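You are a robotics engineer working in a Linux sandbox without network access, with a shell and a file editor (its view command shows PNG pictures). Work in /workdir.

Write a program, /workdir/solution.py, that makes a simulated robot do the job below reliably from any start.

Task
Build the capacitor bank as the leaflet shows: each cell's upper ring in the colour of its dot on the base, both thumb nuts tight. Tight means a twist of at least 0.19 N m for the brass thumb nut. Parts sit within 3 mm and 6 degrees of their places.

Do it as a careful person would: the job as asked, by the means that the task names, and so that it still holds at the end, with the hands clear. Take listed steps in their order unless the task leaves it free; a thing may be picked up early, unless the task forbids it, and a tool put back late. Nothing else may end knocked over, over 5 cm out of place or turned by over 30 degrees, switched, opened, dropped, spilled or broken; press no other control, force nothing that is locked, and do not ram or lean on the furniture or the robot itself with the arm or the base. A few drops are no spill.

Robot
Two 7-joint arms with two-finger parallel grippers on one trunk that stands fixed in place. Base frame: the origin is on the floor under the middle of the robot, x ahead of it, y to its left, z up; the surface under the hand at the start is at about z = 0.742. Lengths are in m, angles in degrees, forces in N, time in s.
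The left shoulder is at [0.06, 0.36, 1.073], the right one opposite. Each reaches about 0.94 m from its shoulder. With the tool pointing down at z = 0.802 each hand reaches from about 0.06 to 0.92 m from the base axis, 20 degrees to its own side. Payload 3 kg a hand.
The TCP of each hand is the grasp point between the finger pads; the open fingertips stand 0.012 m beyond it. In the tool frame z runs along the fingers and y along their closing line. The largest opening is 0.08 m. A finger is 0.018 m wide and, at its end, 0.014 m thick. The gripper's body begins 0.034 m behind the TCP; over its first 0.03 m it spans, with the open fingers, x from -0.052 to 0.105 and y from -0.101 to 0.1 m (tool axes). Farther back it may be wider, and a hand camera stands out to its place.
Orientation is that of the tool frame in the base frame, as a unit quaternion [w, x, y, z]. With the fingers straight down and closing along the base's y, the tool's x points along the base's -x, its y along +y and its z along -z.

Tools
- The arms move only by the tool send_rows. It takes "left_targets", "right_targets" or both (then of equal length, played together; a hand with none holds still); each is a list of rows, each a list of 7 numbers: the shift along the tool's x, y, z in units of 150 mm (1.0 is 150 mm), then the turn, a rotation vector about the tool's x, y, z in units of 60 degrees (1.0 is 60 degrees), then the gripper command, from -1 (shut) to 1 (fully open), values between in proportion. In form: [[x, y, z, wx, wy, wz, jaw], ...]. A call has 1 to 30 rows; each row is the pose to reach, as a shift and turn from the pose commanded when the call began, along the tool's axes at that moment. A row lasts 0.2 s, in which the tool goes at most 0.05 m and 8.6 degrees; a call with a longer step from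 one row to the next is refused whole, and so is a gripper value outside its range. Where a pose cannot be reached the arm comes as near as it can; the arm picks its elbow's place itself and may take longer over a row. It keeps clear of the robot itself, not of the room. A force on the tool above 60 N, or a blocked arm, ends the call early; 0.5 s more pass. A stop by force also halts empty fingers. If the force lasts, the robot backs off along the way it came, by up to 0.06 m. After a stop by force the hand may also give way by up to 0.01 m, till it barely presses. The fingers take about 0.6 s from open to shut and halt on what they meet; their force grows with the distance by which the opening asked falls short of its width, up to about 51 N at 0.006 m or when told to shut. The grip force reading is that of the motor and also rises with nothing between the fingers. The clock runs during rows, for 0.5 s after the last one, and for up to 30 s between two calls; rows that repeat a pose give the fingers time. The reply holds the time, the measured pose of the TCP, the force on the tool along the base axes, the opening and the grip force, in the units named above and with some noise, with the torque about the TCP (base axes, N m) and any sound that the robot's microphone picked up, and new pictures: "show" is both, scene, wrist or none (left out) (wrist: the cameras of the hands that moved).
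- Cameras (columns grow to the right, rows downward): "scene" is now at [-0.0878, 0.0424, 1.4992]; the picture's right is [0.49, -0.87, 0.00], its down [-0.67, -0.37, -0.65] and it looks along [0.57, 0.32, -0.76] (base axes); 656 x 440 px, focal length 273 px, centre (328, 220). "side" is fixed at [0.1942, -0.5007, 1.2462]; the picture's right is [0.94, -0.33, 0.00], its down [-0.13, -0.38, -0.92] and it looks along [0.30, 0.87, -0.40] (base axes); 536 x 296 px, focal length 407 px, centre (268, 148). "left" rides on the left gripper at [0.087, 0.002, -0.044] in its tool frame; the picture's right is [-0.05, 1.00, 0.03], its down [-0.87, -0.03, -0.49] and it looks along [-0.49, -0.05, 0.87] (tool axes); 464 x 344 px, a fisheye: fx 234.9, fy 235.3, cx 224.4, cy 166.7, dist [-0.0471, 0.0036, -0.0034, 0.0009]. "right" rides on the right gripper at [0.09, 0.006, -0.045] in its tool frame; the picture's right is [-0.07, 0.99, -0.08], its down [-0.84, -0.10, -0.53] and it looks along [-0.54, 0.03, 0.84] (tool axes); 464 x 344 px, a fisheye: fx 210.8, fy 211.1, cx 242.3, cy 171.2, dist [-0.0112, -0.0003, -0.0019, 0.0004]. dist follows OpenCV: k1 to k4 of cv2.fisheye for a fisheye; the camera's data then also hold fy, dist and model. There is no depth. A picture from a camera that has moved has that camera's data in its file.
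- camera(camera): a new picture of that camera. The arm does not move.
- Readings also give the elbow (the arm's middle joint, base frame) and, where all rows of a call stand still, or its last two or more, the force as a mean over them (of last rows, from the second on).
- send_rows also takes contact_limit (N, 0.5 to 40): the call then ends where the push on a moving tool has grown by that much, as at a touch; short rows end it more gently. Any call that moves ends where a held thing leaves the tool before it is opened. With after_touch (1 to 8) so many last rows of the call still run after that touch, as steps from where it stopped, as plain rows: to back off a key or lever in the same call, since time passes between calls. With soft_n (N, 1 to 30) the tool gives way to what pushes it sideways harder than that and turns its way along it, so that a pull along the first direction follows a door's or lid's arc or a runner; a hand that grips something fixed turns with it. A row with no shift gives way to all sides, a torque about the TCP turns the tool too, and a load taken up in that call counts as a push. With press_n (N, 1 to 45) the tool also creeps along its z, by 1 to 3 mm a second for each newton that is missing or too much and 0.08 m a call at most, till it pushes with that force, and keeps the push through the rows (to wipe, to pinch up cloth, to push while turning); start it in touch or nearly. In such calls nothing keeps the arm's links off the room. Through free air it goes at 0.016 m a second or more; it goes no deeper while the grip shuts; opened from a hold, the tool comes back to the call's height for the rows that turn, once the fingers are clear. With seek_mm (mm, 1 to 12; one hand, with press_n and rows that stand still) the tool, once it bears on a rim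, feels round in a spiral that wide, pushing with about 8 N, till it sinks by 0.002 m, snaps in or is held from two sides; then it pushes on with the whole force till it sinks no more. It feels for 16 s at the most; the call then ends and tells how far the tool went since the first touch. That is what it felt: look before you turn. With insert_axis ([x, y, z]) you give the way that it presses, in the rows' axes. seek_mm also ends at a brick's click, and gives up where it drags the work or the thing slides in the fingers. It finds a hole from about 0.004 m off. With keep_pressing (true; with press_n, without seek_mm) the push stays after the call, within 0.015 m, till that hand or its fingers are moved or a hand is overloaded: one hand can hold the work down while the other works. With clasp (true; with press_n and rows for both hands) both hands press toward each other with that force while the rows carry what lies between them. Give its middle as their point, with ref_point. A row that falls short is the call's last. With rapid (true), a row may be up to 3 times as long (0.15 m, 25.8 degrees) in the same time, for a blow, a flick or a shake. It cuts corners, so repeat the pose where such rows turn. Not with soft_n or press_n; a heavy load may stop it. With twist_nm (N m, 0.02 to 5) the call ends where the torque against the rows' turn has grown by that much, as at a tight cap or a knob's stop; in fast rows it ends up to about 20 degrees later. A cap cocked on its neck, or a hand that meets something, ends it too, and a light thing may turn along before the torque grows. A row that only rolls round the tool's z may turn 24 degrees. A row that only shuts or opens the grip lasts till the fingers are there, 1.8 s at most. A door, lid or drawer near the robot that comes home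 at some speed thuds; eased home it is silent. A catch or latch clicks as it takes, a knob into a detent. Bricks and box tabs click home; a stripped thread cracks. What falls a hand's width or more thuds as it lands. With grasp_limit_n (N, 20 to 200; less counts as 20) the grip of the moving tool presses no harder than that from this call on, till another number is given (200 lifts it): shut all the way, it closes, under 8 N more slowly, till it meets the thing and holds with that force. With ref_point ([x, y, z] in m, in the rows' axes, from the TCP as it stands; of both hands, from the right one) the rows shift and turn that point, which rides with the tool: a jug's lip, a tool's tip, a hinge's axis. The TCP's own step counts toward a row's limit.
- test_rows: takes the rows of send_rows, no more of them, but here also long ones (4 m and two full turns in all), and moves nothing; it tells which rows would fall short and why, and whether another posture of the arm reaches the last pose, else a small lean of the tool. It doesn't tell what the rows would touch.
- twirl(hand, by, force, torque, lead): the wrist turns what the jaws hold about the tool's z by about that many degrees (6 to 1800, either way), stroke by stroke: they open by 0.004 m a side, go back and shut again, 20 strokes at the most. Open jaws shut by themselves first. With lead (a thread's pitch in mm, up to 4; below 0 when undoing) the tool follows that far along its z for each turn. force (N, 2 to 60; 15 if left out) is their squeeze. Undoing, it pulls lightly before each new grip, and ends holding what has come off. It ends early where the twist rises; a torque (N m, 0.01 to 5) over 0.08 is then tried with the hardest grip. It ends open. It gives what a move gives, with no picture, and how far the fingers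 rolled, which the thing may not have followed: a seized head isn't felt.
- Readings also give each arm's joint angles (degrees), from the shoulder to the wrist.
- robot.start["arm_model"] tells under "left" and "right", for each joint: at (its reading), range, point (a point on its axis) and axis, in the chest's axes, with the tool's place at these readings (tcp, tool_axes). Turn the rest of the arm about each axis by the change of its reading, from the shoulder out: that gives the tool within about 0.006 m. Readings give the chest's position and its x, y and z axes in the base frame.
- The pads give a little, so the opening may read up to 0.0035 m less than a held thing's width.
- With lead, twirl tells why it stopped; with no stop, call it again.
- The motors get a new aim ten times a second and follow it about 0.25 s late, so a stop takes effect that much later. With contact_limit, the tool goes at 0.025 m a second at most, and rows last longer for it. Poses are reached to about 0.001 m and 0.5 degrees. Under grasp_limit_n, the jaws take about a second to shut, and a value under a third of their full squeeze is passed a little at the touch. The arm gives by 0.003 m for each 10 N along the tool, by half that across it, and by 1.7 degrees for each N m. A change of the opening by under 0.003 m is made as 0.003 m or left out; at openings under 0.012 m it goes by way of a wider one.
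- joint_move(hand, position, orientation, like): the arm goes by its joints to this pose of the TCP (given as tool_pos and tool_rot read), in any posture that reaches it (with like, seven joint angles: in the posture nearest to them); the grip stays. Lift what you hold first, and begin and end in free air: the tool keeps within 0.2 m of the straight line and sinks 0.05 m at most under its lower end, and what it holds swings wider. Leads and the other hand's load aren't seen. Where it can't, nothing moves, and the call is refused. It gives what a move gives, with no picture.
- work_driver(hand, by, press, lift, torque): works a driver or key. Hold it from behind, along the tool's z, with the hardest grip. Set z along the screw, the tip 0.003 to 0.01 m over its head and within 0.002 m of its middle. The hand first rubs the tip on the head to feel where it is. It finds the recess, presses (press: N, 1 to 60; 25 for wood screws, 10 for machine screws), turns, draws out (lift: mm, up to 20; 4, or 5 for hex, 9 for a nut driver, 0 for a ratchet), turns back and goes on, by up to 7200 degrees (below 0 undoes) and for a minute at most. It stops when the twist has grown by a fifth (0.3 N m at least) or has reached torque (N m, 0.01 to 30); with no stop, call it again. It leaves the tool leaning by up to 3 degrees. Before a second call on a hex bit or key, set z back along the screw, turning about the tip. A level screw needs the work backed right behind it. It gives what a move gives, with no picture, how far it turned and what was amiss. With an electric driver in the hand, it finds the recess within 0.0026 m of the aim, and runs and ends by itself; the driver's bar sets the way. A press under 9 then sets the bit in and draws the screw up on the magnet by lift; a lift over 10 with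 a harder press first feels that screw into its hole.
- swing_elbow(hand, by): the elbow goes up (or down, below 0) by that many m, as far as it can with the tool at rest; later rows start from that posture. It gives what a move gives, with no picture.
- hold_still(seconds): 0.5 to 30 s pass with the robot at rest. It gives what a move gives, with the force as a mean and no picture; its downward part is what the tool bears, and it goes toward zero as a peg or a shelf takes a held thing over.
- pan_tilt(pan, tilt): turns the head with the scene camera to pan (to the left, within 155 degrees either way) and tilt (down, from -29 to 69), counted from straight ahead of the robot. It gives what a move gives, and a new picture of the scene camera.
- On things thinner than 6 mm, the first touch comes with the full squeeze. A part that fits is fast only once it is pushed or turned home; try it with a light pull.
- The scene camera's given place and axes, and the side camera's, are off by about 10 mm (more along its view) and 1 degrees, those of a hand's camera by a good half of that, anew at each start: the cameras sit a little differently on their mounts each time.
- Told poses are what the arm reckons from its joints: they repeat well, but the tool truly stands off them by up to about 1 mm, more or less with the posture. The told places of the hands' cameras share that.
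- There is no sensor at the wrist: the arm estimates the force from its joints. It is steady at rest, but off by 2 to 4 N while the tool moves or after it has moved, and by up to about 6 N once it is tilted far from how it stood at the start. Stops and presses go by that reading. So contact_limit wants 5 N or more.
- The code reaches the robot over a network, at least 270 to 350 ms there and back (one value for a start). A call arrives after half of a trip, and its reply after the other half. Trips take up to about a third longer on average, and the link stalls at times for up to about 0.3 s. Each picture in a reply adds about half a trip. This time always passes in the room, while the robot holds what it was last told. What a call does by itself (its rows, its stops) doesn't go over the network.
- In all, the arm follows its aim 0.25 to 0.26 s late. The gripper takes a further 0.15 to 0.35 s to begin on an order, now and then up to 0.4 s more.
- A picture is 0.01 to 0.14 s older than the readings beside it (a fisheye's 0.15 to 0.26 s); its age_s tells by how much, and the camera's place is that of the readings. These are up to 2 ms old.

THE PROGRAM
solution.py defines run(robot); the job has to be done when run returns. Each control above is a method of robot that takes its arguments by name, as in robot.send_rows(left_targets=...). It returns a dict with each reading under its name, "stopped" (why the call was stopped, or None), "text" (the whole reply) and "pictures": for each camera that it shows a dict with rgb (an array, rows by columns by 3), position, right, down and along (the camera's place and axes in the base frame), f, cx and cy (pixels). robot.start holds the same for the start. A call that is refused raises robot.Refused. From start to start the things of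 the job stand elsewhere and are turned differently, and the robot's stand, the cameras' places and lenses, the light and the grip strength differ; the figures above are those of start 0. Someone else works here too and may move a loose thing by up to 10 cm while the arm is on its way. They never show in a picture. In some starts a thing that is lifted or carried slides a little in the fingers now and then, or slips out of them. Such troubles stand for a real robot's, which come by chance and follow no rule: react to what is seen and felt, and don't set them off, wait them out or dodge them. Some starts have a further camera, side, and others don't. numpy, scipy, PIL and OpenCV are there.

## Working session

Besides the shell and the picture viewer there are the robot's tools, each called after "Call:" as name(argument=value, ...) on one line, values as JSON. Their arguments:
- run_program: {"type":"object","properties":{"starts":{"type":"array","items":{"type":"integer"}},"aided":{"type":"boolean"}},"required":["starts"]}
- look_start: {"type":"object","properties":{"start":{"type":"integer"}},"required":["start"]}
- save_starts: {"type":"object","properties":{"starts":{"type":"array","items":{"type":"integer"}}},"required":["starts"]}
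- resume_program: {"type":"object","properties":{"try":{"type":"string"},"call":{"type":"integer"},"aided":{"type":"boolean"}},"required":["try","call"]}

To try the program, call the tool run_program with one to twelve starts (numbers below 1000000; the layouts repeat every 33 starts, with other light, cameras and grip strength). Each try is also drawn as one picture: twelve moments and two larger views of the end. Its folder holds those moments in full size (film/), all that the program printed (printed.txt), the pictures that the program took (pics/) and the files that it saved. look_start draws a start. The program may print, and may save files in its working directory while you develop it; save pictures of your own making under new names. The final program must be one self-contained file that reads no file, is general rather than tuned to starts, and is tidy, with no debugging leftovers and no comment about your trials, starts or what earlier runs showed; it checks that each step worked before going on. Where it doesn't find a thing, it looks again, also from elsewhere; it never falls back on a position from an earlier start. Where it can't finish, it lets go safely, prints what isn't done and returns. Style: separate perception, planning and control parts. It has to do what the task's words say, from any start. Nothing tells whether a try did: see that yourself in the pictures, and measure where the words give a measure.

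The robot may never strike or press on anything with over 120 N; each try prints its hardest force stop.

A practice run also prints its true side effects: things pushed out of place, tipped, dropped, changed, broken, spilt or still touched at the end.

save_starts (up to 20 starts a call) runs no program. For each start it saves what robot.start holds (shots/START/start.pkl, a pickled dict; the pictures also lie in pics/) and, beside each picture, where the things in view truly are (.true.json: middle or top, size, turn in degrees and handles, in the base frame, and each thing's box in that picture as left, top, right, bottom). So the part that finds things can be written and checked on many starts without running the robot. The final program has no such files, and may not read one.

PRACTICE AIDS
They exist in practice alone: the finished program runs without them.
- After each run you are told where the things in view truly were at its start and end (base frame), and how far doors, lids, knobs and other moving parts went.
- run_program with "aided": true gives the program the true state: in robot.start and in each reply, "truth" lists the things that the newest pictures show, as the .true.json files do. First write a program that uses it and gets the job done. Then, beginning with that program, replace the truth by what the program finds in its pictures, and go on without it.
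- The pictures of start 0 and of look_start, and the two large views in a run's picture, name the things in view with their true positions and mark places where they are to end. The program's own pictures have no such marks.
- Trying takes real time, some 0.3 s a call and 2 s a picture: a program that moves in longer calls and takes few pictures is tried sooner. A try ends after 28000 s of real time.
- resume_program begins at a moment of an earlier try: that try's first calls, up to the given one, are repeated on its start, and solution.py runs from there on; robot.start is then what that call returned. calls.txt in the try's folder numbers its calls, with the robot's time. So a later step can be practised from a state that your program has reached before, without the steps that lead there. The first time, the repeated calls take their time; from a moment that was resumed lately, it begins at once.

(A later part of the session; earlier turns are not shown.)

Call:
run_program(starts=[69,54,61,68,70,47,48,49,116,51,52,53], aided=true)

```text
start 69: the program ran to its end; ended at 1772 s after 842 calls; force stops 0; side effects: none; picture: runs/022_start69/film.png
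truly, at the start (base frame, m): blue cell middle [0.509, 0.338, 0.759], turned -35.0 degrees; blue cell middle [0.586, 0.286, 0.785], turned 32.0 degrees; blue cell middle [0.658, 0.355, 0.785], turned -156.0 degrees; blue cell middle [0.921, 0.258, 0.759], turned -13.0 degrees; blue cell middle [0.76, 0.168, 0.759], turned 9.0 degrees; blue cell middle [0.729, 0.285, 0.785], turned -74.0 degrees; copper link middle [0.439, -0.145, 0.76], turned -88.0 degrees; copper link middle [0.498, -0.158, 0.76], turned -90.0 degrees; copper link middle [0.543, -0.17, 0.76], turned 77.0 degrees; copper link middle [0.599, -0.181, 0.76], turned 90.0 degrees; copper link middle [0.656, -0.188, 0.76], turned 69.0 degrees; cell frame middle [0.546, 0.084, 0.746], turned -104.0 degrees; clamp bar middle [0.456, 0.107, 0.746], turned -99.0 degrees; red terminal post middle [0.383, -0.224, 0.753], turned 174.0 degrees; black terminal post middle [0.766, 0.011, 0.753], turned -146.0 degrees; brass thumb nut middle [0.641, -0.319, 0.748], turned -80.0 degrees
truly, at the end (base frame, m): blue cell middle [0.654, 0.067, 0.795], turned -56.0 degrees; blue cell middle [0.659, 0.108, 0.795], turned 24.0 degrees; blue cell middle [0.639, -0.059, 0.796], turned -32.0 degrees; blue cell middle [0.664, 0.149, 0.795], turned 169.0 degrees; blue cell middle [0.644, -0.017, 0.796], turned 62.0 degrees; blue cell middle [0.649, 0.024, 0.795], turned -111.0 degrees; copper link middle [0.656, 0.088, 0.832], turned -98.0 degrees; copper link middle [0.641, -0.038, 0.759], turned -96.0 degrees; copper link middle [0.646, 0.003, 0.832], turned 83.0 degrees; copper link middle [0.661, 0.128, 0.759], turned 83.0 degrees; copper link middle [0.651, 0.045, 0.759], turned 83.0 degrees; cell frame middle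 [0.651, 0.045, 0.776], turned -97.0 degrees; clamp bar middle [0.65, 0.045, 0.839], turned -97.0 degrees; red terminal post middle [0.663, 0.15, 0.84], turned 136.0 degrees; black terminal post middle [0.638, -0.059, 0.84], turned 16.0 degrees; brass thumb nut middle [0.633, -0.095, 0.85], turned 12.0 degrees
the bank is built
cpu 535.6

start 54: the program ran to its end; ended at 1811 s after 813 calls; force stops 0; side effects: none; picture: runs/022_start54/film.png
truly, at the start (base frame, m): blue cell middle [0.594, 0.571, 0.765], turned 154.0 degrees; blue cell middle [0.573, 0.426, 0.791], turned -54.0 degrees; blue cell middle [0.637, 0.505, 0.791], turned -154.0 degrees; blue cell middle [0.75, 0.367, 0.765], turned -128.0 degrees; blue cell middle [0.481, 0.494, 0.765], turned -103.0 degrees; blue cell middle [0.718, 0.443, 0.791], turned 30.0 degrees; copper link middle [0.599, -0.034, 0.764], turned -96.0 degrees; copper link middle [0.647, -0.027, 0.764], turned -99.0 degrees; copper link middle [0.705, -0.028, 0.764], turned -115.0 degrees; copper link middle [0.753, -0.015, 0.764], turned -83.0 degrees; copper link middle [0.807, -0.014, 0.764], turned 95.0 degrees; cell frame middle [0.59, 0.207, 0.752], turned -81.0 degrees; clamp bar middle [0.495, 0.208, 0.751], turned -84.0 degrees; red terminal post middle [0.559, -0.151, 0.759], turned 156.0 degrees; black terminal post middle [0.893, -0.17, 0.759], turned 71.0 degrees; brass thumb nut middle [0.616, -0.173, 0.754], turned -41.0 degrees
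truly, at the end (base frame, m): blue cell middle [0.686, 0.309, 0.802], turned -163.0 degrees; blue cell middle [0.691, 0.266, 0.802], turned 168.0 degrees; blue cell middle [0.699, 0.181, 0.802], turned -141.0 degrees; blue cell middle [0.694, 0.224, 0.802], turned 54.0 degrees; blue cell middle [0.703, 0.139, 0.802], turned 57.0 degrees; blue cell middle [0.707, 0.097, 0.802], turned 161.0 degrees; copper link middle [0.696, 0.203, 0.765], turned -84.0 degrees; copper link middle [0.705, 0.118, 0.765], turned -85.0 degrees; copper link middle [0.688, 0.288, 0.765], turned -84.0 degrees; copper link middle [0.692, 0.245, 0.84], turned 94.0 degrees; copper link middle [0.701, 0.161, 0.84], turned -84.0 degrees; cell frame middle [0.697, 0.203, 0.782], turned -84.0 degrees; clamp bar middle [0.695, 0.203, 0.847], turned -85.0 degrees; red terminal post middle [0.686, 0.309, 0.847], turned -76.0 degrees; black terminal post middle [0.707, 0.097, 0.848], turned 140.0 degrees; brass thumb nut middle [0.682, 0.347, 0.857], turned -171.0 degrees
the bank is built
cpu 371.8

start 61: the program ran to its end; ended at 396 s after 211 calls; force stops 0; side effects: none; picture: runs/022_start61/film.png
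truly, at the start (base frame, m): blue cell middle [0.642, 0.312, 0.762], turned -11.0 degrees; blue cell middle [0.738, 0.289, 0.789], turned -150.0 degrees; blue cell middle [0.809, 0.364, 0.789], turned 44.0 degrees; blue cell middle [0.759, 0.463, 0.762], turned -141.0 degrees; blue cell middle [0.891, 0.07, 0.762], turned -132.0 degrees; blue cell middle [0.887, 0.295, 0.789], turned 104.0 degrees; copper link middle [0.639, -0.186, 0.76], turned 94.0 degrees; copper link middle [0.686, -0.19, 0.76], turned -62.0 degrees; copper link middle [0.736, -0.187, 0.76], turned 105.0 degrees; copper link middle [0.788, -0.172, 0.76], turned -82.0 degrees; copper link middle [0.836, -0.172, 0.76], turned -67.0 degrees; cell frame middle [0.699, 0.076, 0.749], turned -100.0 degrees; clamp bar middle [0.637, 0.095, 0.748], turned -98.0 degrees; red terminal post middle [0.878, -0.271, 0.756], turned -67.0 degrees; black terminal post middle [0.77, -0.298, 0.756], turned -99.0 degrees; brass thumb nut middle [0.617, -0.267, 0.751], turned -132.0 degrees
truly, at the end (base frame, m): blue cell middle [0.642, 0.312, 0.762], turned -11.0 degrees; blue cell middle [0.738, 0.289, 0.789], turned -150.0 degrees; blue cell middle [0.809, 0.364, 0.789], turned 44.0 degrees; blue cell middle [0.759, 0.463, 0.762], turned -141.0 degrees; blue cell middle [0.891, 0.069, 0.762], turned -132.0 degrees; blue cell middle [0.887, 0.295, 0.789], turned 104.0 degrees; copper link middle [0.821, 0.149, 0.762], turned -94.0 degrees; copper link middle [0.814, 0.063, 0.762], turned -94.0 degrees; copper link middle [0.736, -0.187, 0.76], turned 105.0 degrees; copper link middle [0.788, -0.172, 0.76], turned -82.0 degrees; copper link middle [0.836, -0.172, 0.76], turned -67.0 degrees; cell frame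 middle [0.699, 0.076, 0.749], turned -100.0 degrees; clamp bar middle [0.637, 0.095, 0.748], turned -98.0 degrees; red terminal post middle [0.878, -0.271, 0.756], turned -67.0 degrees; black terminal post middle [0.77, -0.298, 0.756], turned -99.0 degrees; brass thumb nut middle [0.617, -0.267, 0.751], turned -132.0 degrees
not done: lower link 3, cell frame, cell 1, cell 2, cell 3, cell 4, cell 5, cell 6, upper link 1, upper link 2, red post, black post, clamp bar, left thumb nut, right thumb nut, tightening the left thumb nut, tightening the right thumb nut
cpu 61.9

start 68: the program ran to its end; ended at 1862 s after 884 calls; force stops 0; side effects: none; picture: runs/022_start68/film.png
truly, at the start (base frame, m): blue cell middle [0.748, 0.158, 0.755], turned -118.0 degrees; blue cell middle [0.629, 0.38, 0.779], turned -121.0 degrees; blue cell middle [0.722, 0.396, 0.779], turned 174.0 degrees; blue cell middle [0.528, 0.344, 0.755], turned 127.0 degrees; blue cell middle [0.748, 0.019, 0.755], turned -8.0 degrees; blue cell middle [0.74, 0.303, 0.779], turned 149.0 degrees; copper link middle [0.484, -0.152, 0.757], turned 82.0 degrees; copper link middle [0.536, -0.163, 0.757], turned 87.0 degrees; copper link middle [0.573, -0.181, 0.757], turned 78.0 degrees; copper link middle [0.62, -0.19, 0.757], turned -94.0 degrees; copper link middle [0.669, -0.204, 0.757], turned 89.0 degrees; cell frame middle [0.537, 0.066, 0.743], turned -108.0 degrees; clamp bar middle [0.448, 0.09, 0.743], turned 78.0 degrees; red terminal post middle [0.752, -0.296, 0.75], turned -44.0 degrees; black terminal post middle [0.51, -0.292, 0.75], turned 128.0 degrees; brass thumb nut middle [0.418, -0.145, 0.745], turned -151.0 degrees
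truly, at the end (base frame, m): blue cell middle [0.647, 0.063, 0.79], turned -172.0 degrees; blue cell middle [0.621, -0.052, 0.79], turned -9.0 degrees; blue cell middle [0.656, 0.101, 0.789], turned 23.0 degrees; blue cell middle [0.63, -0.013, 0.79], turned 28.0 degrees; blue cell middle [0.664, 0.139, 0.789], turned -100.0 degrees; blue cell middle [0.639, 0.024, 0.79], turned 147.0 degrees; copper link middle [0.626, -0.033, 0.755], turned 77.0 degrees; copper link middle [0.651, 0.082, 0.824], turned 77.0 degrees; copper link middle [0.635, 0.005, 0.824], turned 77.0 degrees; copper link middle [0.66, 0.12, 0.755], turned -103.0 degrees; copper link middle [0.643, 0.044, 0.755], turned 77.0 degrees; cell frame middle [0.643, 0.044, 0.772], turned -103.0 degrees; clamp bar middle [0.642, 0.044, 0.831], turned 77.0 degrees; black terminal post middle [0.621, -0.052, 0.832], turned 165.0 degrees; brass thumb nut middle [0.672, 0.174, 0.84], turned -24.0 degrees; brass thumb nut middle [0.613, -0.086, 0.842], turned -34.0 degrees
the bank is built
cpu 294.0

start 70: the program ran to its end; ended at 1503 s after 759 calls; force stops 0; side effects: none; picture: runs/022_start70/film.png
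truly, at the start (base frame, m): blue cell middle [0.526, 0.438, 0.756], turned 45.0 degrees; blue cell middle [0.546, 0.273, 0.782], turned -158.0 degrees; blue cell middle [0.616, 0.348, 0.782], turned -18.0 degrees; blue cell middle [0.706, 0.439, 0.756], turned 48.0 degrees; blue cell middle [0.456, 0.334, 0.756], turned 173.0 degrees; blue cell middle [0.693, 0.279, 0.782], turned 173.0 degrees; copper link middle [0.4, -0.187, 0.755], turned 80.0 degrees; copper link middle [0.462, -0.189, 0.755], turned -103.0 degrees; copper link middle [0.513, -0.198, 0.755], turned -89.0 degrees; copper link middle [0.572, -0.2, 0.755], turned -130.0 degrees; copper link middle [0.624, -0.207, 0.755], turned 77.0 degrees; cell frame middle [0.488, 0.053, 0.743], turned -99.0 degrees; clamp bar middle [0.41, 0.07, 0.742], turned -105.0 degrees; red terminal post middle [0.689, -0.382, 0.749], turned 103.0 degrees; black terminal post middle [0.712, -0.225, 0.749], turned 81.0 degrees; brass thumb nut middle [0.4, -0.308, 0.745], turned 106.0 degrees
truly, at the end (base frame, m): blue cell middle [0.586, -0.021, 0.794], turned 36.0 degrees; blue cell middle [0.591, 0.021, 0.793], turned 179.0 degrees; blue cell middle [0.6, 0.107, 0.793], turned -2.0 degrees; blue cell middle [0.596, 0.065, 0.793], turned 167.0 degrees; blue cell middle [0.604, 0.15, 0.793], turned -175.0 degrees; blue cell middle [0.582, -0.064, 0.794], turned 123.0 degrees; copper link middle [0.597, 0.087, 0.831], turned 84.0 degrees; copper link middle [0.584, -0.042, 0.756], turned -96.0 degrees; copper link middle [0.602, 0.129, 0.755], turned -96.0 degrees; copper link middle [0.593, 0.043, 0.756], turned -96.0 degrees; copper link middle [0.589, -0.001, 0.832], turned 84.0 degrees; cell frame middle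 [0.593, 0.043, 0.774], turned -96.0 degrees; clamp bar middle [0.592, 0.043, 0.839], turned -96.0 degrees; black terminal post middle [0.582, -0.064, 0.84], turned 164.0 degrees; brass thumb nut middle [0.608, 0.188, 0.849], turned 41.0 degrees; brass thumb nut middle [0.577, -0.102, 0.85], turned -151.0 degrees
the bank is built
cpu 214.6

start 47: the program ran to its end; ended at 1904 s after 880 calls; force stops 0; side effects: none; picture: runs/022_start47/film.png
truly, at the start (base frame, m): blue cell middle [0.643, 0.458, 0.746], turned 103.0 degrees; blue cell middle [0.458, 0.313, 0.771], turned 155.0 degrees; blue cell middle [0.539, 0.363, 0.771], turned 152.0 degrees; blue cell middle [0.474, 0.465, 0.746], turned -25.0 degrees; blue cell middle [0.801, 0.457, 0.746], turned 157.0 degrees; blue cell middle [0.591, 0.284, 0.771], turned 58.0 degrees; copper link middle [0.479, -0.192, 0.747], turned -78.0 degrees; copper link middle [0.53, -0.187, 0.747], turned 97.0 degrees; copper link middle [0.575, -0.191, 0.747], turned -89.0 degrees; copper link middle [0.63, -0.181, 0.747], turned 109.0 degrees; copper link middle [0.674, -0.183, 0.747], turned 121.0 degrees; cell frame middle [0.508, 0.104, 0.734], turned -93.0 degrees; clamp bar middle [0.426, 0.06, 0.734], turned -85.0 degrees; red terminal post middle [0.695, -0.083, 0.74], turned 159.0 degrees; black terminal post middle [0.459, -0.314, 0.74], turned 119.0 degrees; brass thumb nut middle [0.586, -0.29, 0.736], turned 8.0 degrees
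truly, at the end (base frame, m): blue cell middle [0.607, 0.178, 0.781], turned -151.0 degrees; blue cell middle [0.617, 0.059, 0.781], turned 32.0 degrees; blue cell middle [0.623, -0.02, 0.781], turned -72.0 degrees; blue cell middle [0.62, 0.02, 0.781], turned -166.0 degrees; blue cell middle [0.614, 0.099, 0.781], turned -63.0 degrees; blue cell middle [0.61, 0.139, 0.781], turned 46.0 degrees; copper link middle [0.621, 0.0, 0.746], turned -86.0 degrees; copper link middle [0.615, 0.079, 0.746], turned 94.0 degrees; copper link middle [0.609, 0.159, 0.746], turned -86.0 degrees; copper link middle [0.619, 0.04, 0.816], turned -85.0 degrees; copper link middle [0.612, 0.119, 0.816], turned -84.0 degrees; cell frame middle [0.615, 0.079, 0.763], turned -86.0 degrees; clamp bar middle [0.614, 0.079, 0.823], turned -86.0 degrees; red terminal post middle [0.607, 0.178, 0.823], turned 5.0 degrees; black terminal post middle [0.623, -0.02, 0.824], turned 3.0 degrees; brass thumb nut middle [0.625, -0.055, 0.834], turned 177.0 degrees
the bank is built
cpu 444.1

start 48: the program ran to its end; ended at 1706 s after 790 calls; force stops 0; side effects: none; picture: runs/022_start48/film.png
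truly, at the start (base frame, m): blue cell middle [0.338, 0.364, 0.762], turned 160.0 degrees; blue cell middle [0.435, 0.327, 0.79], turned 37.0 degrees; blue cell middle [0.52, 0.394, 0.79], turned 88.0 degrees; blue cell middle [0.699, 0.438, 0.762], turned 28.0 degrees; blue cell middle [0.318, 0.282, 0.762], turned 92.0 degrees; blue cell middle [0.59, 0.31, 0.79], turned 51.0 degrees; copper link middle [0.362, -0.173, 0.76], turned 109.0 degrees; copper link middle [0.407, -0.178, 0.76], turned -73.0 degrees; copper link middle [0.457, -0.175, 0.76], turned -99.0 degrees; copper link middle [0.509, -0.169, 0.76], turned -72.0 degrees; copper link middle [0.558, -0.163, 0.76], turned -90.0 degrees; cell frame middle [0.419, 0.09, 0.748], turned -90.0 degrees; clamp bar middle [0.349, 0.072, 0.747], turned -90.0 degrees; red terminal post middle [0.499, -0.268, 0.755], turned 131.0 degrees; black terminal post middle [0.539, -0.337, 0.755], turned 49.0 degrees; brass thumb nut middle [0.621, -0.169, 0.75], turned 108.0 degrees
truly, at the end (base frame, m): blue cell middle [0.523, 0.197, 0.801], turned -94.0 degrees; blue cell middle [0.524, 0.151, 0.801], turned -17.0 degrees; blue cell middle [0.525, -0.031, 0.801], turned -149.0 degrees; blue cell middle [0.526, 0.014, 0.801], turned 164.0 degrees; blue cell middle [0.525, 0.106, 0.801], turned 172.0 degrees; blue cell middle [0.525, 0.06, 0.801], turned 17.0 degrees; copper link middle [0.526, 0.037, 0.841], turned 91.0 degrees; copper link middle [0.525, 0.128, 0.841], turned -90.0 degrees; copper link middle [0.525, 0.082, 0.761], turned -90.0 degrees; copper link middle [0.525, -0.009, 0.761], turned -90.0 degrees; copper link middle [0.523, 0.173, 0.761], turned -89.0 degrees; cell frame middle [0.525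, 0.083, 0.78], turned -89.0 degrees; clamp bar middle [0.523, 0.082, 0.849], turned -89.0 degrees; red terminal post middle [0.523, 0.196, 0.85], turned -86.0 degrees; black terminal post middle [0.526, -0.031, 0.85], turned 111.0 degrees; brass thumb nut middle [0.526, -0.071, 0.86], turned 18.0 degrees
the bank is built
cpu 328.0

start 49: the program ran to its end; ended at 1727 s after 823 calls; force stops 0; side effects: none; picture: runs/022_start49/film.png
truly, at the start (base frame, m): blue cell middle [0.7, 0.596, 0.768], turned -170.0 degrees; blue cell middle [0.579, 0.447, 0.795], turned 55.0 degrees; blue cell middle [0.665, 0.509, 0.795], turned -50.0 degrees; blue cell middle [0.915, 0.474, 0.768], turned 2.0 degrees; blue cell middle [0.502, 0.389, 0.768], turned 47.0 degrees; blue cell middle [0.73, 0.424, 0.795], turned 143.0 degrees; copper link middle [0.612, -0.067, 0.766], turned -116.0 degrees; copper link middle [0.665, -0.07, 0.766], turned 75.0 degrees; copper link middle [0.715, -0.074, 0.766], turned 87.0 degrees; copper link middle [0.762, -0.076, 0.766], turned -105.0 degrees; copper link middle [0.81, -0.079, 0.766], turned 95.0 degrees; cell frame middle [0.619, 0.192, 0.754], turned -85.0 degrees; clamp bar middle [0.547, 0.136, 0.754], turned -88.0 degrees; red terminal post middle [0.835, 0.156, 0.761], turned -139.0 degrees; black terminal post middle [0.697, -0.187, 0.761], turned -139.0 degrees; brass thumb nut middle [0.541, -0.086, 0.756], turned -138.0 degrees
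truly, at the end (base frame, m): blue cell middle [0.726, 0.14, 0.807], turned -162.0 degrees; blue cell middle [0.734, 0.097, 0.807], turned -175.0 degrees; blue cell middle [0.707, 0.273, 0.807], turned 172.0 degrees; blue cell middle [0.699, 0.316, 0.807], turned 172.0 degrees; blue cell middle [0.713, 0.228, 0.807], turned 50.0 degrees; blue cell middle [0.72, 0.185, 0.807], turned 12.0 degrees; copper link middle [0.73, 0.118, 0.768], turned -81.0 degrees; copper link middle [0.716, 0.206, 0.768], turned 99.0 degrees; copper link middle [0.703, 0.294, 0.768], turned -81.0 degrees; copper link middle [0.71, 0.25, 0.846], turned 98.0 degrees; copper link middle [0.722, 0.162, 0.846], turned 98.0 degrees; cell frame middle [0.716, 0.206, 0.786], turned -81.0 degrees; clamp bar middle [0.715, 0.206, 0.853], turned -81.0 degrees; red terminal post middle [0.699, 0.317, 0.854], turned 18.0 degrees; black terminal post middle [0.733, 0.096, 0.855], turned -94.0 degrees; brass thumb nut middle [0.739, 0.057, 0.865], turned -6.0 degrees
the bank is built
cpu 258.0

start 116: the program ran to its end; ended at 1745 s after 838 calls; force stops 0; side effects: none; picture: runs/022_start116/film.png
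truly, at the start (base frame, m): blue cell middle [0.54, 0.367, 0.792], turned -41.0 degrees; blue cell middle [0.538, 0.296, 0.792], turned -141.0 degrees; blue cell middle [0.613, 0.365, 0.792], turned -55.0 degrees; blue cell middle [0.638, 0.462, 0.766], turned -134.0 degrees; blue cell middle [0.81, 0.425, 0.766], turned 54.0 degrees; blue cell middle [0.684, 0.292, 0.792], turned 8.0 degrees; copper link middle [0.494, -0.181, 0.765], turned -98.0 degrees; copper link middle [0.546, -0.177, 0.765], turned -73.0 degrees; copper link middle [0.595, -0.17, 0.765], turned 115.0 degrees; copper link middle [0.64, -0.166, 0.765], turned 106.0 degrees; copper link middle [0.69, -0.158, 0.765], turned 108.0 degrees; cell frame middle [0.491, 0.061, 0.753], turned -98.0 degrees; clamp bar middle [0.459, 0.263, 0.752], turned 84.0 degrees; red terminal post middle [0.596, -0.325, 0.759], turned -20.0 degrees; black terminal post middle [0.49, -0.303, 0.759], turned 165.0 degrees; brass thumb nut middle [0.563, -0.286, 0.755], turned 174.0 degrees
truly, at the end (base frame, m): blue cell middle [0.626, 0.091, 0.803], turned 13.0 degrees; blue cell middle [0.615, 0.05, 0.803], turned -26.0 degrees; blue cell middle [0.637, 0.132, 0.802], turned 161.0 degrees; blue cell middle [0.647, 0.173, 0.802], turned -126.0 degrees; blue cell middle [0.604, 0.009, 0.803], turned 24.0 degrees; blue cell middle [0.593, -0.032, 0.803], turned -73.0 degrees; copper link middle [0.598, -0.011, 0.765], turned -104.0 degrees; copper link middle [0.642, 0.153, 0.765], turned -105.0 degrees; copper link middle [0.632, 0.112, 0.84], turned 74.0 degrees; copper link middle [0.609, 0.029, 0.84], turned 75.0 degrees; copper link middle [0.62, 0.07, 0.765], turned -105.0 degrees; cell frame middle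 [0.62, 0.071, 0.783], turned -105.0 degrees; clamp bar middle [0.619, 0.071, 0.847], turned 75.0 degrees; red terminal post middle [0.647, 0.174, 0.848], turned 9.0 degrees; black terminal post middle [0.593, -0.032, 0.848], turned -40.0 degrees; brass thumb nut middle [0.657, 0.21, 0.857], turned -81.0 degrees
the bank is built
cpu 324.7

start 51: the program ran to its end; ended at 1619 s after 754 calls; force stops 0; side effects: none; picture: runs/022_start51/film.png
truly, at the start (base frame, m): blue cell middle [0.886, 0.254, 0.757], turned 43.0 degrees; blue cell middle [0.578, 0.234, 0.783], turned -77.0 degrees; blue cell middle [0.674, 0.267, 0.783], turned -8.0 degrees; blue cell middle [0.521, 0.229, 0.757], turned -22.0 degrees; blue cell middle [0.719, 0.336, 0.757], turned 74.0 degrees; blue cell middle [0.71, 0.173, 0.783], turned 52.0 degrees; copper link middle [0.415, -0.227, 0.756], turned 70.0 degrees; copper link middle [0.458, -0.244, 0.756], turned -109.0 degrees; copper link middle [0.51, -0.257, 0.756], turned -102.0 degrees; copper link middle [0.559, -0.258, 0.756], turned 78.0 degrees; copper link middle [0.602, -0.271, 0.756], turned -104.0 degrees; cell frame middle [0.513, 0.007, 0.745], turned -98.0 degrees; clamp bar middle [0.444, 0.074, 0.744], turned -95.0 degrees; red terminal post middle [0.393, -0.318, 0.751], turned 135.0 degrees; black terminal post middle [0.677, -0.301, 0.751], turned 166.0 degrees; brass thumb nut middle [0.684, -0.39, 0.747], turned 10.0 degrees
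truly, at the end (base frame, m): blue cell middle [0.626, -0.011, 0.794], turned 133.0 degrees; blue cell middle [0.638, 0.029, 0.794], turned -12.0 degrees; blue cell middle [0.588, -0.132, 0.794], turned 109.0 degrees; blue cell middle [0.6, -0.092, 0.794], turned -49.0 degrees; blue cell middle [0.65, 0.07, 0.794], turned -94.0 degrees; blue cell middle [0.613, -0.051, 0.794], turned -126.0 degrees; copper link middle [0.631, 0.009, 0.832], turned 72.0 degrees; copper link middle [0.594, -0.112, 0.757], turned -108.0 degrees; copper link middle [0.619, -0.031, 0.757], turned -108.0 degrees; copper link middle [0.644, 0.05, 0.757], turned 73.0 degrees; copper link middle [0.607, -0.072, 0.832], turned -108.0 degrees; cell frame middle [0.619, -0.031, 0.775], turned -107.0 degrees; clamp bar middle [0.618, -0.031, 0.839], turned -108.0 degrees; red terminal post middle [0.65, 0.07, 0.839], turned -139.0 degrees; black terminal post middle [0.588, -0.132, 0.84], turned -141.0 degrees; brass thumb nut middle [0.576, -0.168, 0.849], turned 51.0 degrees
the bank is built
cpu 315.5

start 52: the program ran to its end; ended at 1889 s after 846 calls; force stops 0; side effects: none; picture: runs/022_start52/film.png
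truly, at the start (base frame, m): blue cell middle [0.476, 0.582, 0.749], turned -167.0 degrees; blue cell middle [0.38, 0.379, 0.776], turned 91.0 degrees; blue cell middle [0.442, 0.467, 0.776], turned -27.0 degrees; blue cell middle [0.697, 0.455, 0.749], turned 29.0 degrees; blue cell middle [0.405, 0.549, 0.749], turned 98.0 degrees; blue cell middle [0.531, 0.409, 0.776], turned 0.0 degrees; copper link middle [0.34, -0.108, 0.746], turned 107.0 degrees; copper link middle [0.386, -0.096, 0.746], turned -56.0 degrees; copper link middle [0.436, -0.084, 0.746], turned -82.0 degrees; copper link middle [0.486, -0.075, 0.746], turned 91.0 degrees; copper link middle [0.536, -0.061, 0.746], turned 69.0 degrees; cell frame middle [0.403, 0.147, 0.735], turned 100.0 degrees; clamp bar middle [0.326, 0.142, 0.734], turned -74.0 degrees; red terminal post middle [0.4, -0.229, 0.742], turned 8.0 degrees; black terminal post middle [0.65, -0.217, 0.742], turned -29.0 degrees; brass thumb nut middle [0.482, -0.199, 0.737], turned -98.0 degrees
truly, at the end (base frame, m): blue cell middle [0.472, 0.279, 0.788], turned -80.0 degrees; blue cell middle [0.478, 0.235, 0.788], turned 67.0 degrees; blue cell middle [0.501, 0.057, 0.788], turned 93.0 degrees; blue cell middle [0.495, 0.101, 0.788], turned 98.0 degrees; blue cell middle [0.484, 0.191, 0.788], turned 150.0 degrees; blue cell middle [0.49, 0.145, 0.788], turned 39.0 degrees; copper link middle [0.492, 0.124, 0.827], turned 97.0 degrees; copper link middle [0.498, 0.079, 0.748], turned -83.0 degrees; copper link middle [0.481, 0.212, 0.827], turned -83.0 degrees; copper link middle [0.475, 0.258, 0.748], turned 98.0 degrees; copper link middle [0.487, 0.168, 0.748], turned 97.0 degrees; cell frame middle [0.487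, 0.168, 0.767], turned 97.0 degrees; clamp bar middle [0.486, 0.168, 0.835], turned -83.0 degrees; red terminal post middle [0.472, 0.279, 0.836], turned 170.0 degrees; black terminal post middle [0.501, 0.057, 0.836], turned 29.0 degrees; brass thumb nut middle [0.505, 0.017, 0.846], turned 165.0 degrees
the bank is built
cpu 371.0

start 53: the program ran to its end; ended at 1790 s after 848 calls; force stops 0; side effects: none; picture: runs/022_start53/film.png
truly, at the start (base frame, m): blue cell middle [0.325, 0.692, 0.765], turned 0.0 degrees; blue cell middle [0.42, 0.641, 0.788], turned 84.0 degrees; blue cell middle [0.481, 0.712, 0.788], turned -86.0 degrees; blue cell middle [0.645, 0.756, 0.765], turned -174.0 degrees; blue cell middle [0.493, 0.792, 0.765], turned -70.0 degrees; blue cell middle [0.553, 0.653, 0.788], turned -140.0 degrees; copper link middle [0.476, 0.133, 0.766], turned -97.0 degrees; copper link middle [0.529, 0.129, 0.766], turned 77.0 degrees; copper link middle [0.577, 0.121, 0.766], turned -81.0 degrees; copper link middle [0.632, 0.125, 0.766], turned 117.0 degrees; copper link middle [0.692, 0.116, 0.766], turned -116.0 degrees; cell frame middle [0.471, 0.355, 0.753], turned -74.0 degrees; clamp bar middle [0.382, 0.365, 0.752], turned -88.0 degrees; red terminal post middle [0.375, 0.166, 0.759], turned 14.0 degrees; black terminal post middle [0.763, 0.09, 0.759], turned -10.0 degrees; brass thumb nut middle [0.455, 0.01, 0.755], turned -20.0 degrees
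truly, at the end (base frame, m): blue cell middle [0.544, 0.437, 0.799], turned 10.0 degrees; blue cell middle [0.531, 0.473, 0.798], turned 61.0 degrees; blue cell middle [0.556, 0.4, 0.799], turned -111.0 degrees; blue cell middle [0.569, 0.363, 0.799], turned 47.0 degrees; blue cell middle [0.518, 0.51, 0.798], turned 68.0 degrees; blue cell middle [0.581, 0.326, 0.799], turned -20.0 degrees; copper link middle [0.537, 0.455, 0.833], turned -72.0 degrees; copper link middle [0.562, 0.382, 0.833], turned 108.0 degrees; copper link middle [0.525, 0.492, 0.764], turned 109.0 degrees; copper link middle [0.575, 0.344, 0.764], turned 109.0 degrees; copper link middle [0.55, 0.418, 0.764], turned 109.0 degrees; cell frame middle [0.55, 0.418, 0.781], turned -71.0 degrees; clamp bar middle [0.549, 0.418, 0.839], turned -71.0 degrees; red terminal post middle [0.518, 0.511, 0.84], turned 78.0 degrees; black terminal post middle [0.581, 0.326, 0.841], turned -18.0 degrees; brass thumb nut middle [0.592, 0.293, 0.849], turned 125.0 degrees
the bank is built
cpu 385.2
```

```bash
cd /workdir; wc -l src/*.py; ls runs | tail -30; cat runs/022_start61/out.txt 2>/dev/null | tail -80; ls runs/022_start61
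```

```text
    96 src/a_head.py
   290 src/b_shapes.py
   143 src/c_view.py
    99 src/d_fit.py
   105 src/d_gcal.py
   444 src/e_find.py
    61 src/f_aleaflet.py
   114 src/f_kin.py
   397 src/g_plan.py
   101 src/h_arm.py
   151 src/i_move.py
   374 src/j_job.py
  2375 total
019_start31
019_start32
019_start34
019_start35
019_start37
020_start33
020_start38
020_start39
020_start40
020_start41
020_start42
020_start43
020_start44
020_start45
020_start46
020_start56
020_start67
021_start67
022_start116
022_start47
022_start48
022_start49
022_start51
022_start52
022_start53
022_start54
022_start61
022_start68
022_start69
022_start70
      [97] ~held link d [-0. -0.  0.] r [-0. -0. -0.] sup 0.79 0.00
      [97] ~base base d [ 0.6 -0.   0.5] r [0. 0. 0.] sup 0.69 0.00
      [100] ~kept link d [ 0.1  0.  -0. ] r [ 0. -0. -0.] sup 0.81 0.00
      [100] ~held link d [0.  0.1 0. ] r [-0.  0.  0.] sup 0.81 0.00
      [100] ~base base d [-0.3 -0.1  0.5] r [ 0.1  0.  -0. ] sup 0.65 0.00
   [100] sink [0.5 0.9 4.1] True miss [1.3 4.2 0.4]
   [101] send_rows STOP stopped in row 3 (left hand): it sank and bears again, or is held from two sides
   [101] KEY the left tool went since the first touch: [0.0002, -0.0011, -0.0039]
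      [103] ~kept link d [ 0.  -0.1 -0. ] r [-0.3 -0.   0. ] sup 0.77 0.00
      [103] ~held link d [-0.1  0.   0. ] r [-0.  -0.3  0. ] sup 0.77 0.00
      [103] ~base base d [0.2 1.7 0.5] r [ 0.1  0.  -0. ] sup 0.69 0.00
   [103] sink [ 0.6 -0.3  0. ] False miss [0.7 0.2 0.8]
      [105] ~kept link d [-0.1 -0.   0. ] r [-0. -0.  0.] sup 0.75 0.00
      [105] ~held link d [-0.  -0.1 -0. ] r [-0. -0.  0.] sup 0.75 0.00
      [105] ~base base d [1.3 0.3 0.4] r [0.1 0.  0. ] sup 0.72 0.00
      [113] ~base base d [-0.7  0.7  0. ] r [-0.   0.   0.1] sup 0.67 0.00
      [113] ~base base d [-0.4  0.1 -0.1] r [ 0. -0.  0.] sup 0.65 0.00
      [113] ~see link d [ 0.3 -0.2 -0. ] r [0. 0. 0.] sup 0.87 0.43
      [113] ~see link d [ 0.3  0.4 -0.7] r [0.9 1.3 0.2] sup 0.89 0.45
      [113] ~see link d [ 0.4 -0.2 -4.5] r [0.8 1.6 0.1] sup 0.89 0.45
   [113] lower link 2 [ 0.4 -0.   0. ] [ 0.1  0.4 -0. ]
left hand: link to lower link 1
   [113] t=202 cost 1.8 at [ 638.44 -184.57  759.67] tilt 10/10 grip [ 0.    0.   10.59]
      [116] ~see link d [-0.1 -0.9 -0. ] r [-0.  -0.  -0.4] sup 0.76 0.33
      [116] ~see link d [ 0.1 -3.4 -0. ] r [-0.   0.  -0.2] sup 0.70 0.26
      [118] ~see link d [0.3 0.  0.7] r [ 0.  0. -0.] sup 0.77 0.46
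      [118] ~see link d [0.3 1.2 3.3] r [ 0.   0.  -0.1] sup 0.77 0.46
      [118] ~see link d [ 0.4 -1.1 -1.7] r [0.  0.  0.1] sup 0.76 0.44
      [118] ~see link d [0.2 2.1 5.7] r [-0.  -0.  -0.1] sup 0.73 0.41
      [118] ~see link d [ 0.4 -2.2 -4.1] r [0.  0.  0.1] sup 0.72 0.39
      [118] ~see link d [ 0.3 -0.1  0. ] r [ 0.  0. -0.] sup 0.80 0.63
      [118] ~see link d [ 0.3 -0.1  0. ] r [ 0.  0. -0.] sup 0.81 0.63
   [120] grip 19.6 20.3 14.0
      [122] ~kept link d [ 0.5 -0.   0.1] r [ 0.2 -0.1 -0.2] sup 0.80 0.00
      [122] ~held link d [-0.1  0.5 -0.1] r [-0.   0.2  0.2] sup 0.80 0.00
      [124] ~kept link d [-0.1  0.1  0.1] r [-0.1  0.   0. ] sup 0.90 0.00
      [124] ~held link d [-0.1  0.1 -0.1] r [-0.   0.1 -0. ] sup 0.90 0.00
      [124] ~base base d [-0.7  1.2  0.2] r [-0.   0.   0.1] sup 0.78 0.00
      [126] ~kept link d [-0.  0.  0.] r [-0.1 -0.  -0. ] sup 0.85 0.00
      [126] ~held link d [-0.  0. -0.] r [0.  0.1 0. ] sup 0.85 0.00
      [126] ~base base d [-0.1 -0.7  0.4] r [-0.   0.  -0.2] sup 0.75 0.00
      [129] ~kept link d [-0.  0.  0.] r [ 0. -0.  0.] sup 0.80 0.00
      [129] ~held link d [-0.  0.  0.] r [ 0. -0. -0.] sup 0.80 0.00
      [129] ~base base d [-0.1 -0.1  0.8] r [-0.  0.  0.] sup 0.78 0.00
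   [129] sink [ 0.2 -0.8  0.8] False miss [0.7 0.5 0.2]
      [137] ~base base d [-0.2 -0.  -0.3] r [ 0.  0. -0.] sup 0.73 0.00
      [137] ~base base d [0.2 0.2 0.2] r [0.  0.  0.2] sup 0.78 0.00
      [137] ~see link d [ 0.4 -0.1  0. ] r [0.  0.  0.2] sup 0.84 0.45
      [137] ~see link d [-0.1  0.1  0.6] r [ 1.6 -2.7  0.6] sup 0.85 0.49
      [137] ~see link d [ 0.1 -0.  -3.2] r [1.9 3.6 0.7] sup 0.86 0.47
   [137] lower link 1 [0.4 0.  0.2] [0.1 0.4 0. ]
trouble: no link can be brought into its place
      [149] ~base base d [ 0.5 -0.4  0.3] r [-0.  -0.  -0.1] sup 0.72 0.00
      [149] ~base base d [ 1.3 -1.2 -0.2] r [-0.   0.  -0.2] sup 0.84 0.00
      [149] ~base base d [ 0.1 -1.  -0.3] r [-0.   0.  -0.1] sup 0.75 0.00
      [149] ~base base d [ 0.5 -0.9 -0.3] r [0.  0.  0.1] sup 0.72 0.00
      [161] ~base base d [0.4 0.7 0.1] r [ 0. -0.  0.] sup 0.66 0.00
      [161] ~base base d [ 0.  -0.7  0.4] r [ 0.  -0.  -0.2] sup 0.81 0.00
      [161] ~base base d [ 0.2  0.5 -0.3] r [ 0.   0.  -0.2] sup 0.75 0.00
      [161] ~base base d [-0.2 -0.4 -0.2] r [-0.   0.   0.1] sup 0.83 0.00
      [174] ~base base d [0.1 0.4 0.3] r [ 0. -0. -0.] sup 0.77 0.00
      [174] ~base base d [0.4 0.5 0.3] r [0. 0. 0.] sup 0.79 0.00
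      [174] ~base base d [-0.1  0.5 -0. ] r [ 0.  0. -0.] sup 0.77 0.00
      [174] ~base base d [0.8 1.1 0.8] r [ 0.1 -0.   0.1] sup 0.74 0.00
trouble: no link can be brought into its place
      [186] ~base base d [0.  0.2 0.7] r [ 0. -0.  0.] sup 0.74 0.00
      [186] ~base base d [0.5 0.9 0.6] r [0.  0.  0.1] sup 0.76 0.00
      [186] ~base base d [-0.5  0.2 -0.2] r [-0.  0. -0.] sup 0.78 0.00
      [186] ~base base d [0.1 0.1 0.2] r [0. 0. 0.] sup 0.80 0.00
      [198] ~base base d [ 0.3 -0.4  0.7] r [0. 0. 0.] sup 0.72 0.00
      [198] ~base base d [1.  0.5 0.3] r [ 0. -0.  0.] sup 0.71 0.00
      [198] ~base base d [ 0.7 -0.2  0.2] r [ 0.  0. -0.] sup 0.78 0.00
      [198] ~base base d [-0.6 -0.2 -0. ] r [0. 0. 0.] sup 0.77 0.00
      [210] ~base base d [-0.5  0.2  0.5] r [0. 0. 0.] sup 0.85 0.00
      [210] ~base base d [-0.6  0.3  0.3] r [0. 0. 0.] sup 0.80 0.00
      [210] ~base base d [0.2 0.7 0. ] r [ 0. -0.  0.] sup 0.85 0.00
      [210] ~base base d [-0.7 -0.5  0.1] r [ 0.   0.  -0.1] sup 0.86 0.00
giving up: no link can be brought into its place
not done: lower link 3, cell frame, cell 1, cell 2, cell 3, cell 4, cell 5, cell 6, upper link 1, upper link 2, red post, black post, clamp bar, left thumb nut, right thumb nut, tightening the left thumb nut, tightening the right thumb nut
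cpu 61.9
calls.txt
film
film.png
log.pkl
out.txt
pics
printed.txt
solution.py
trace.pkl
```

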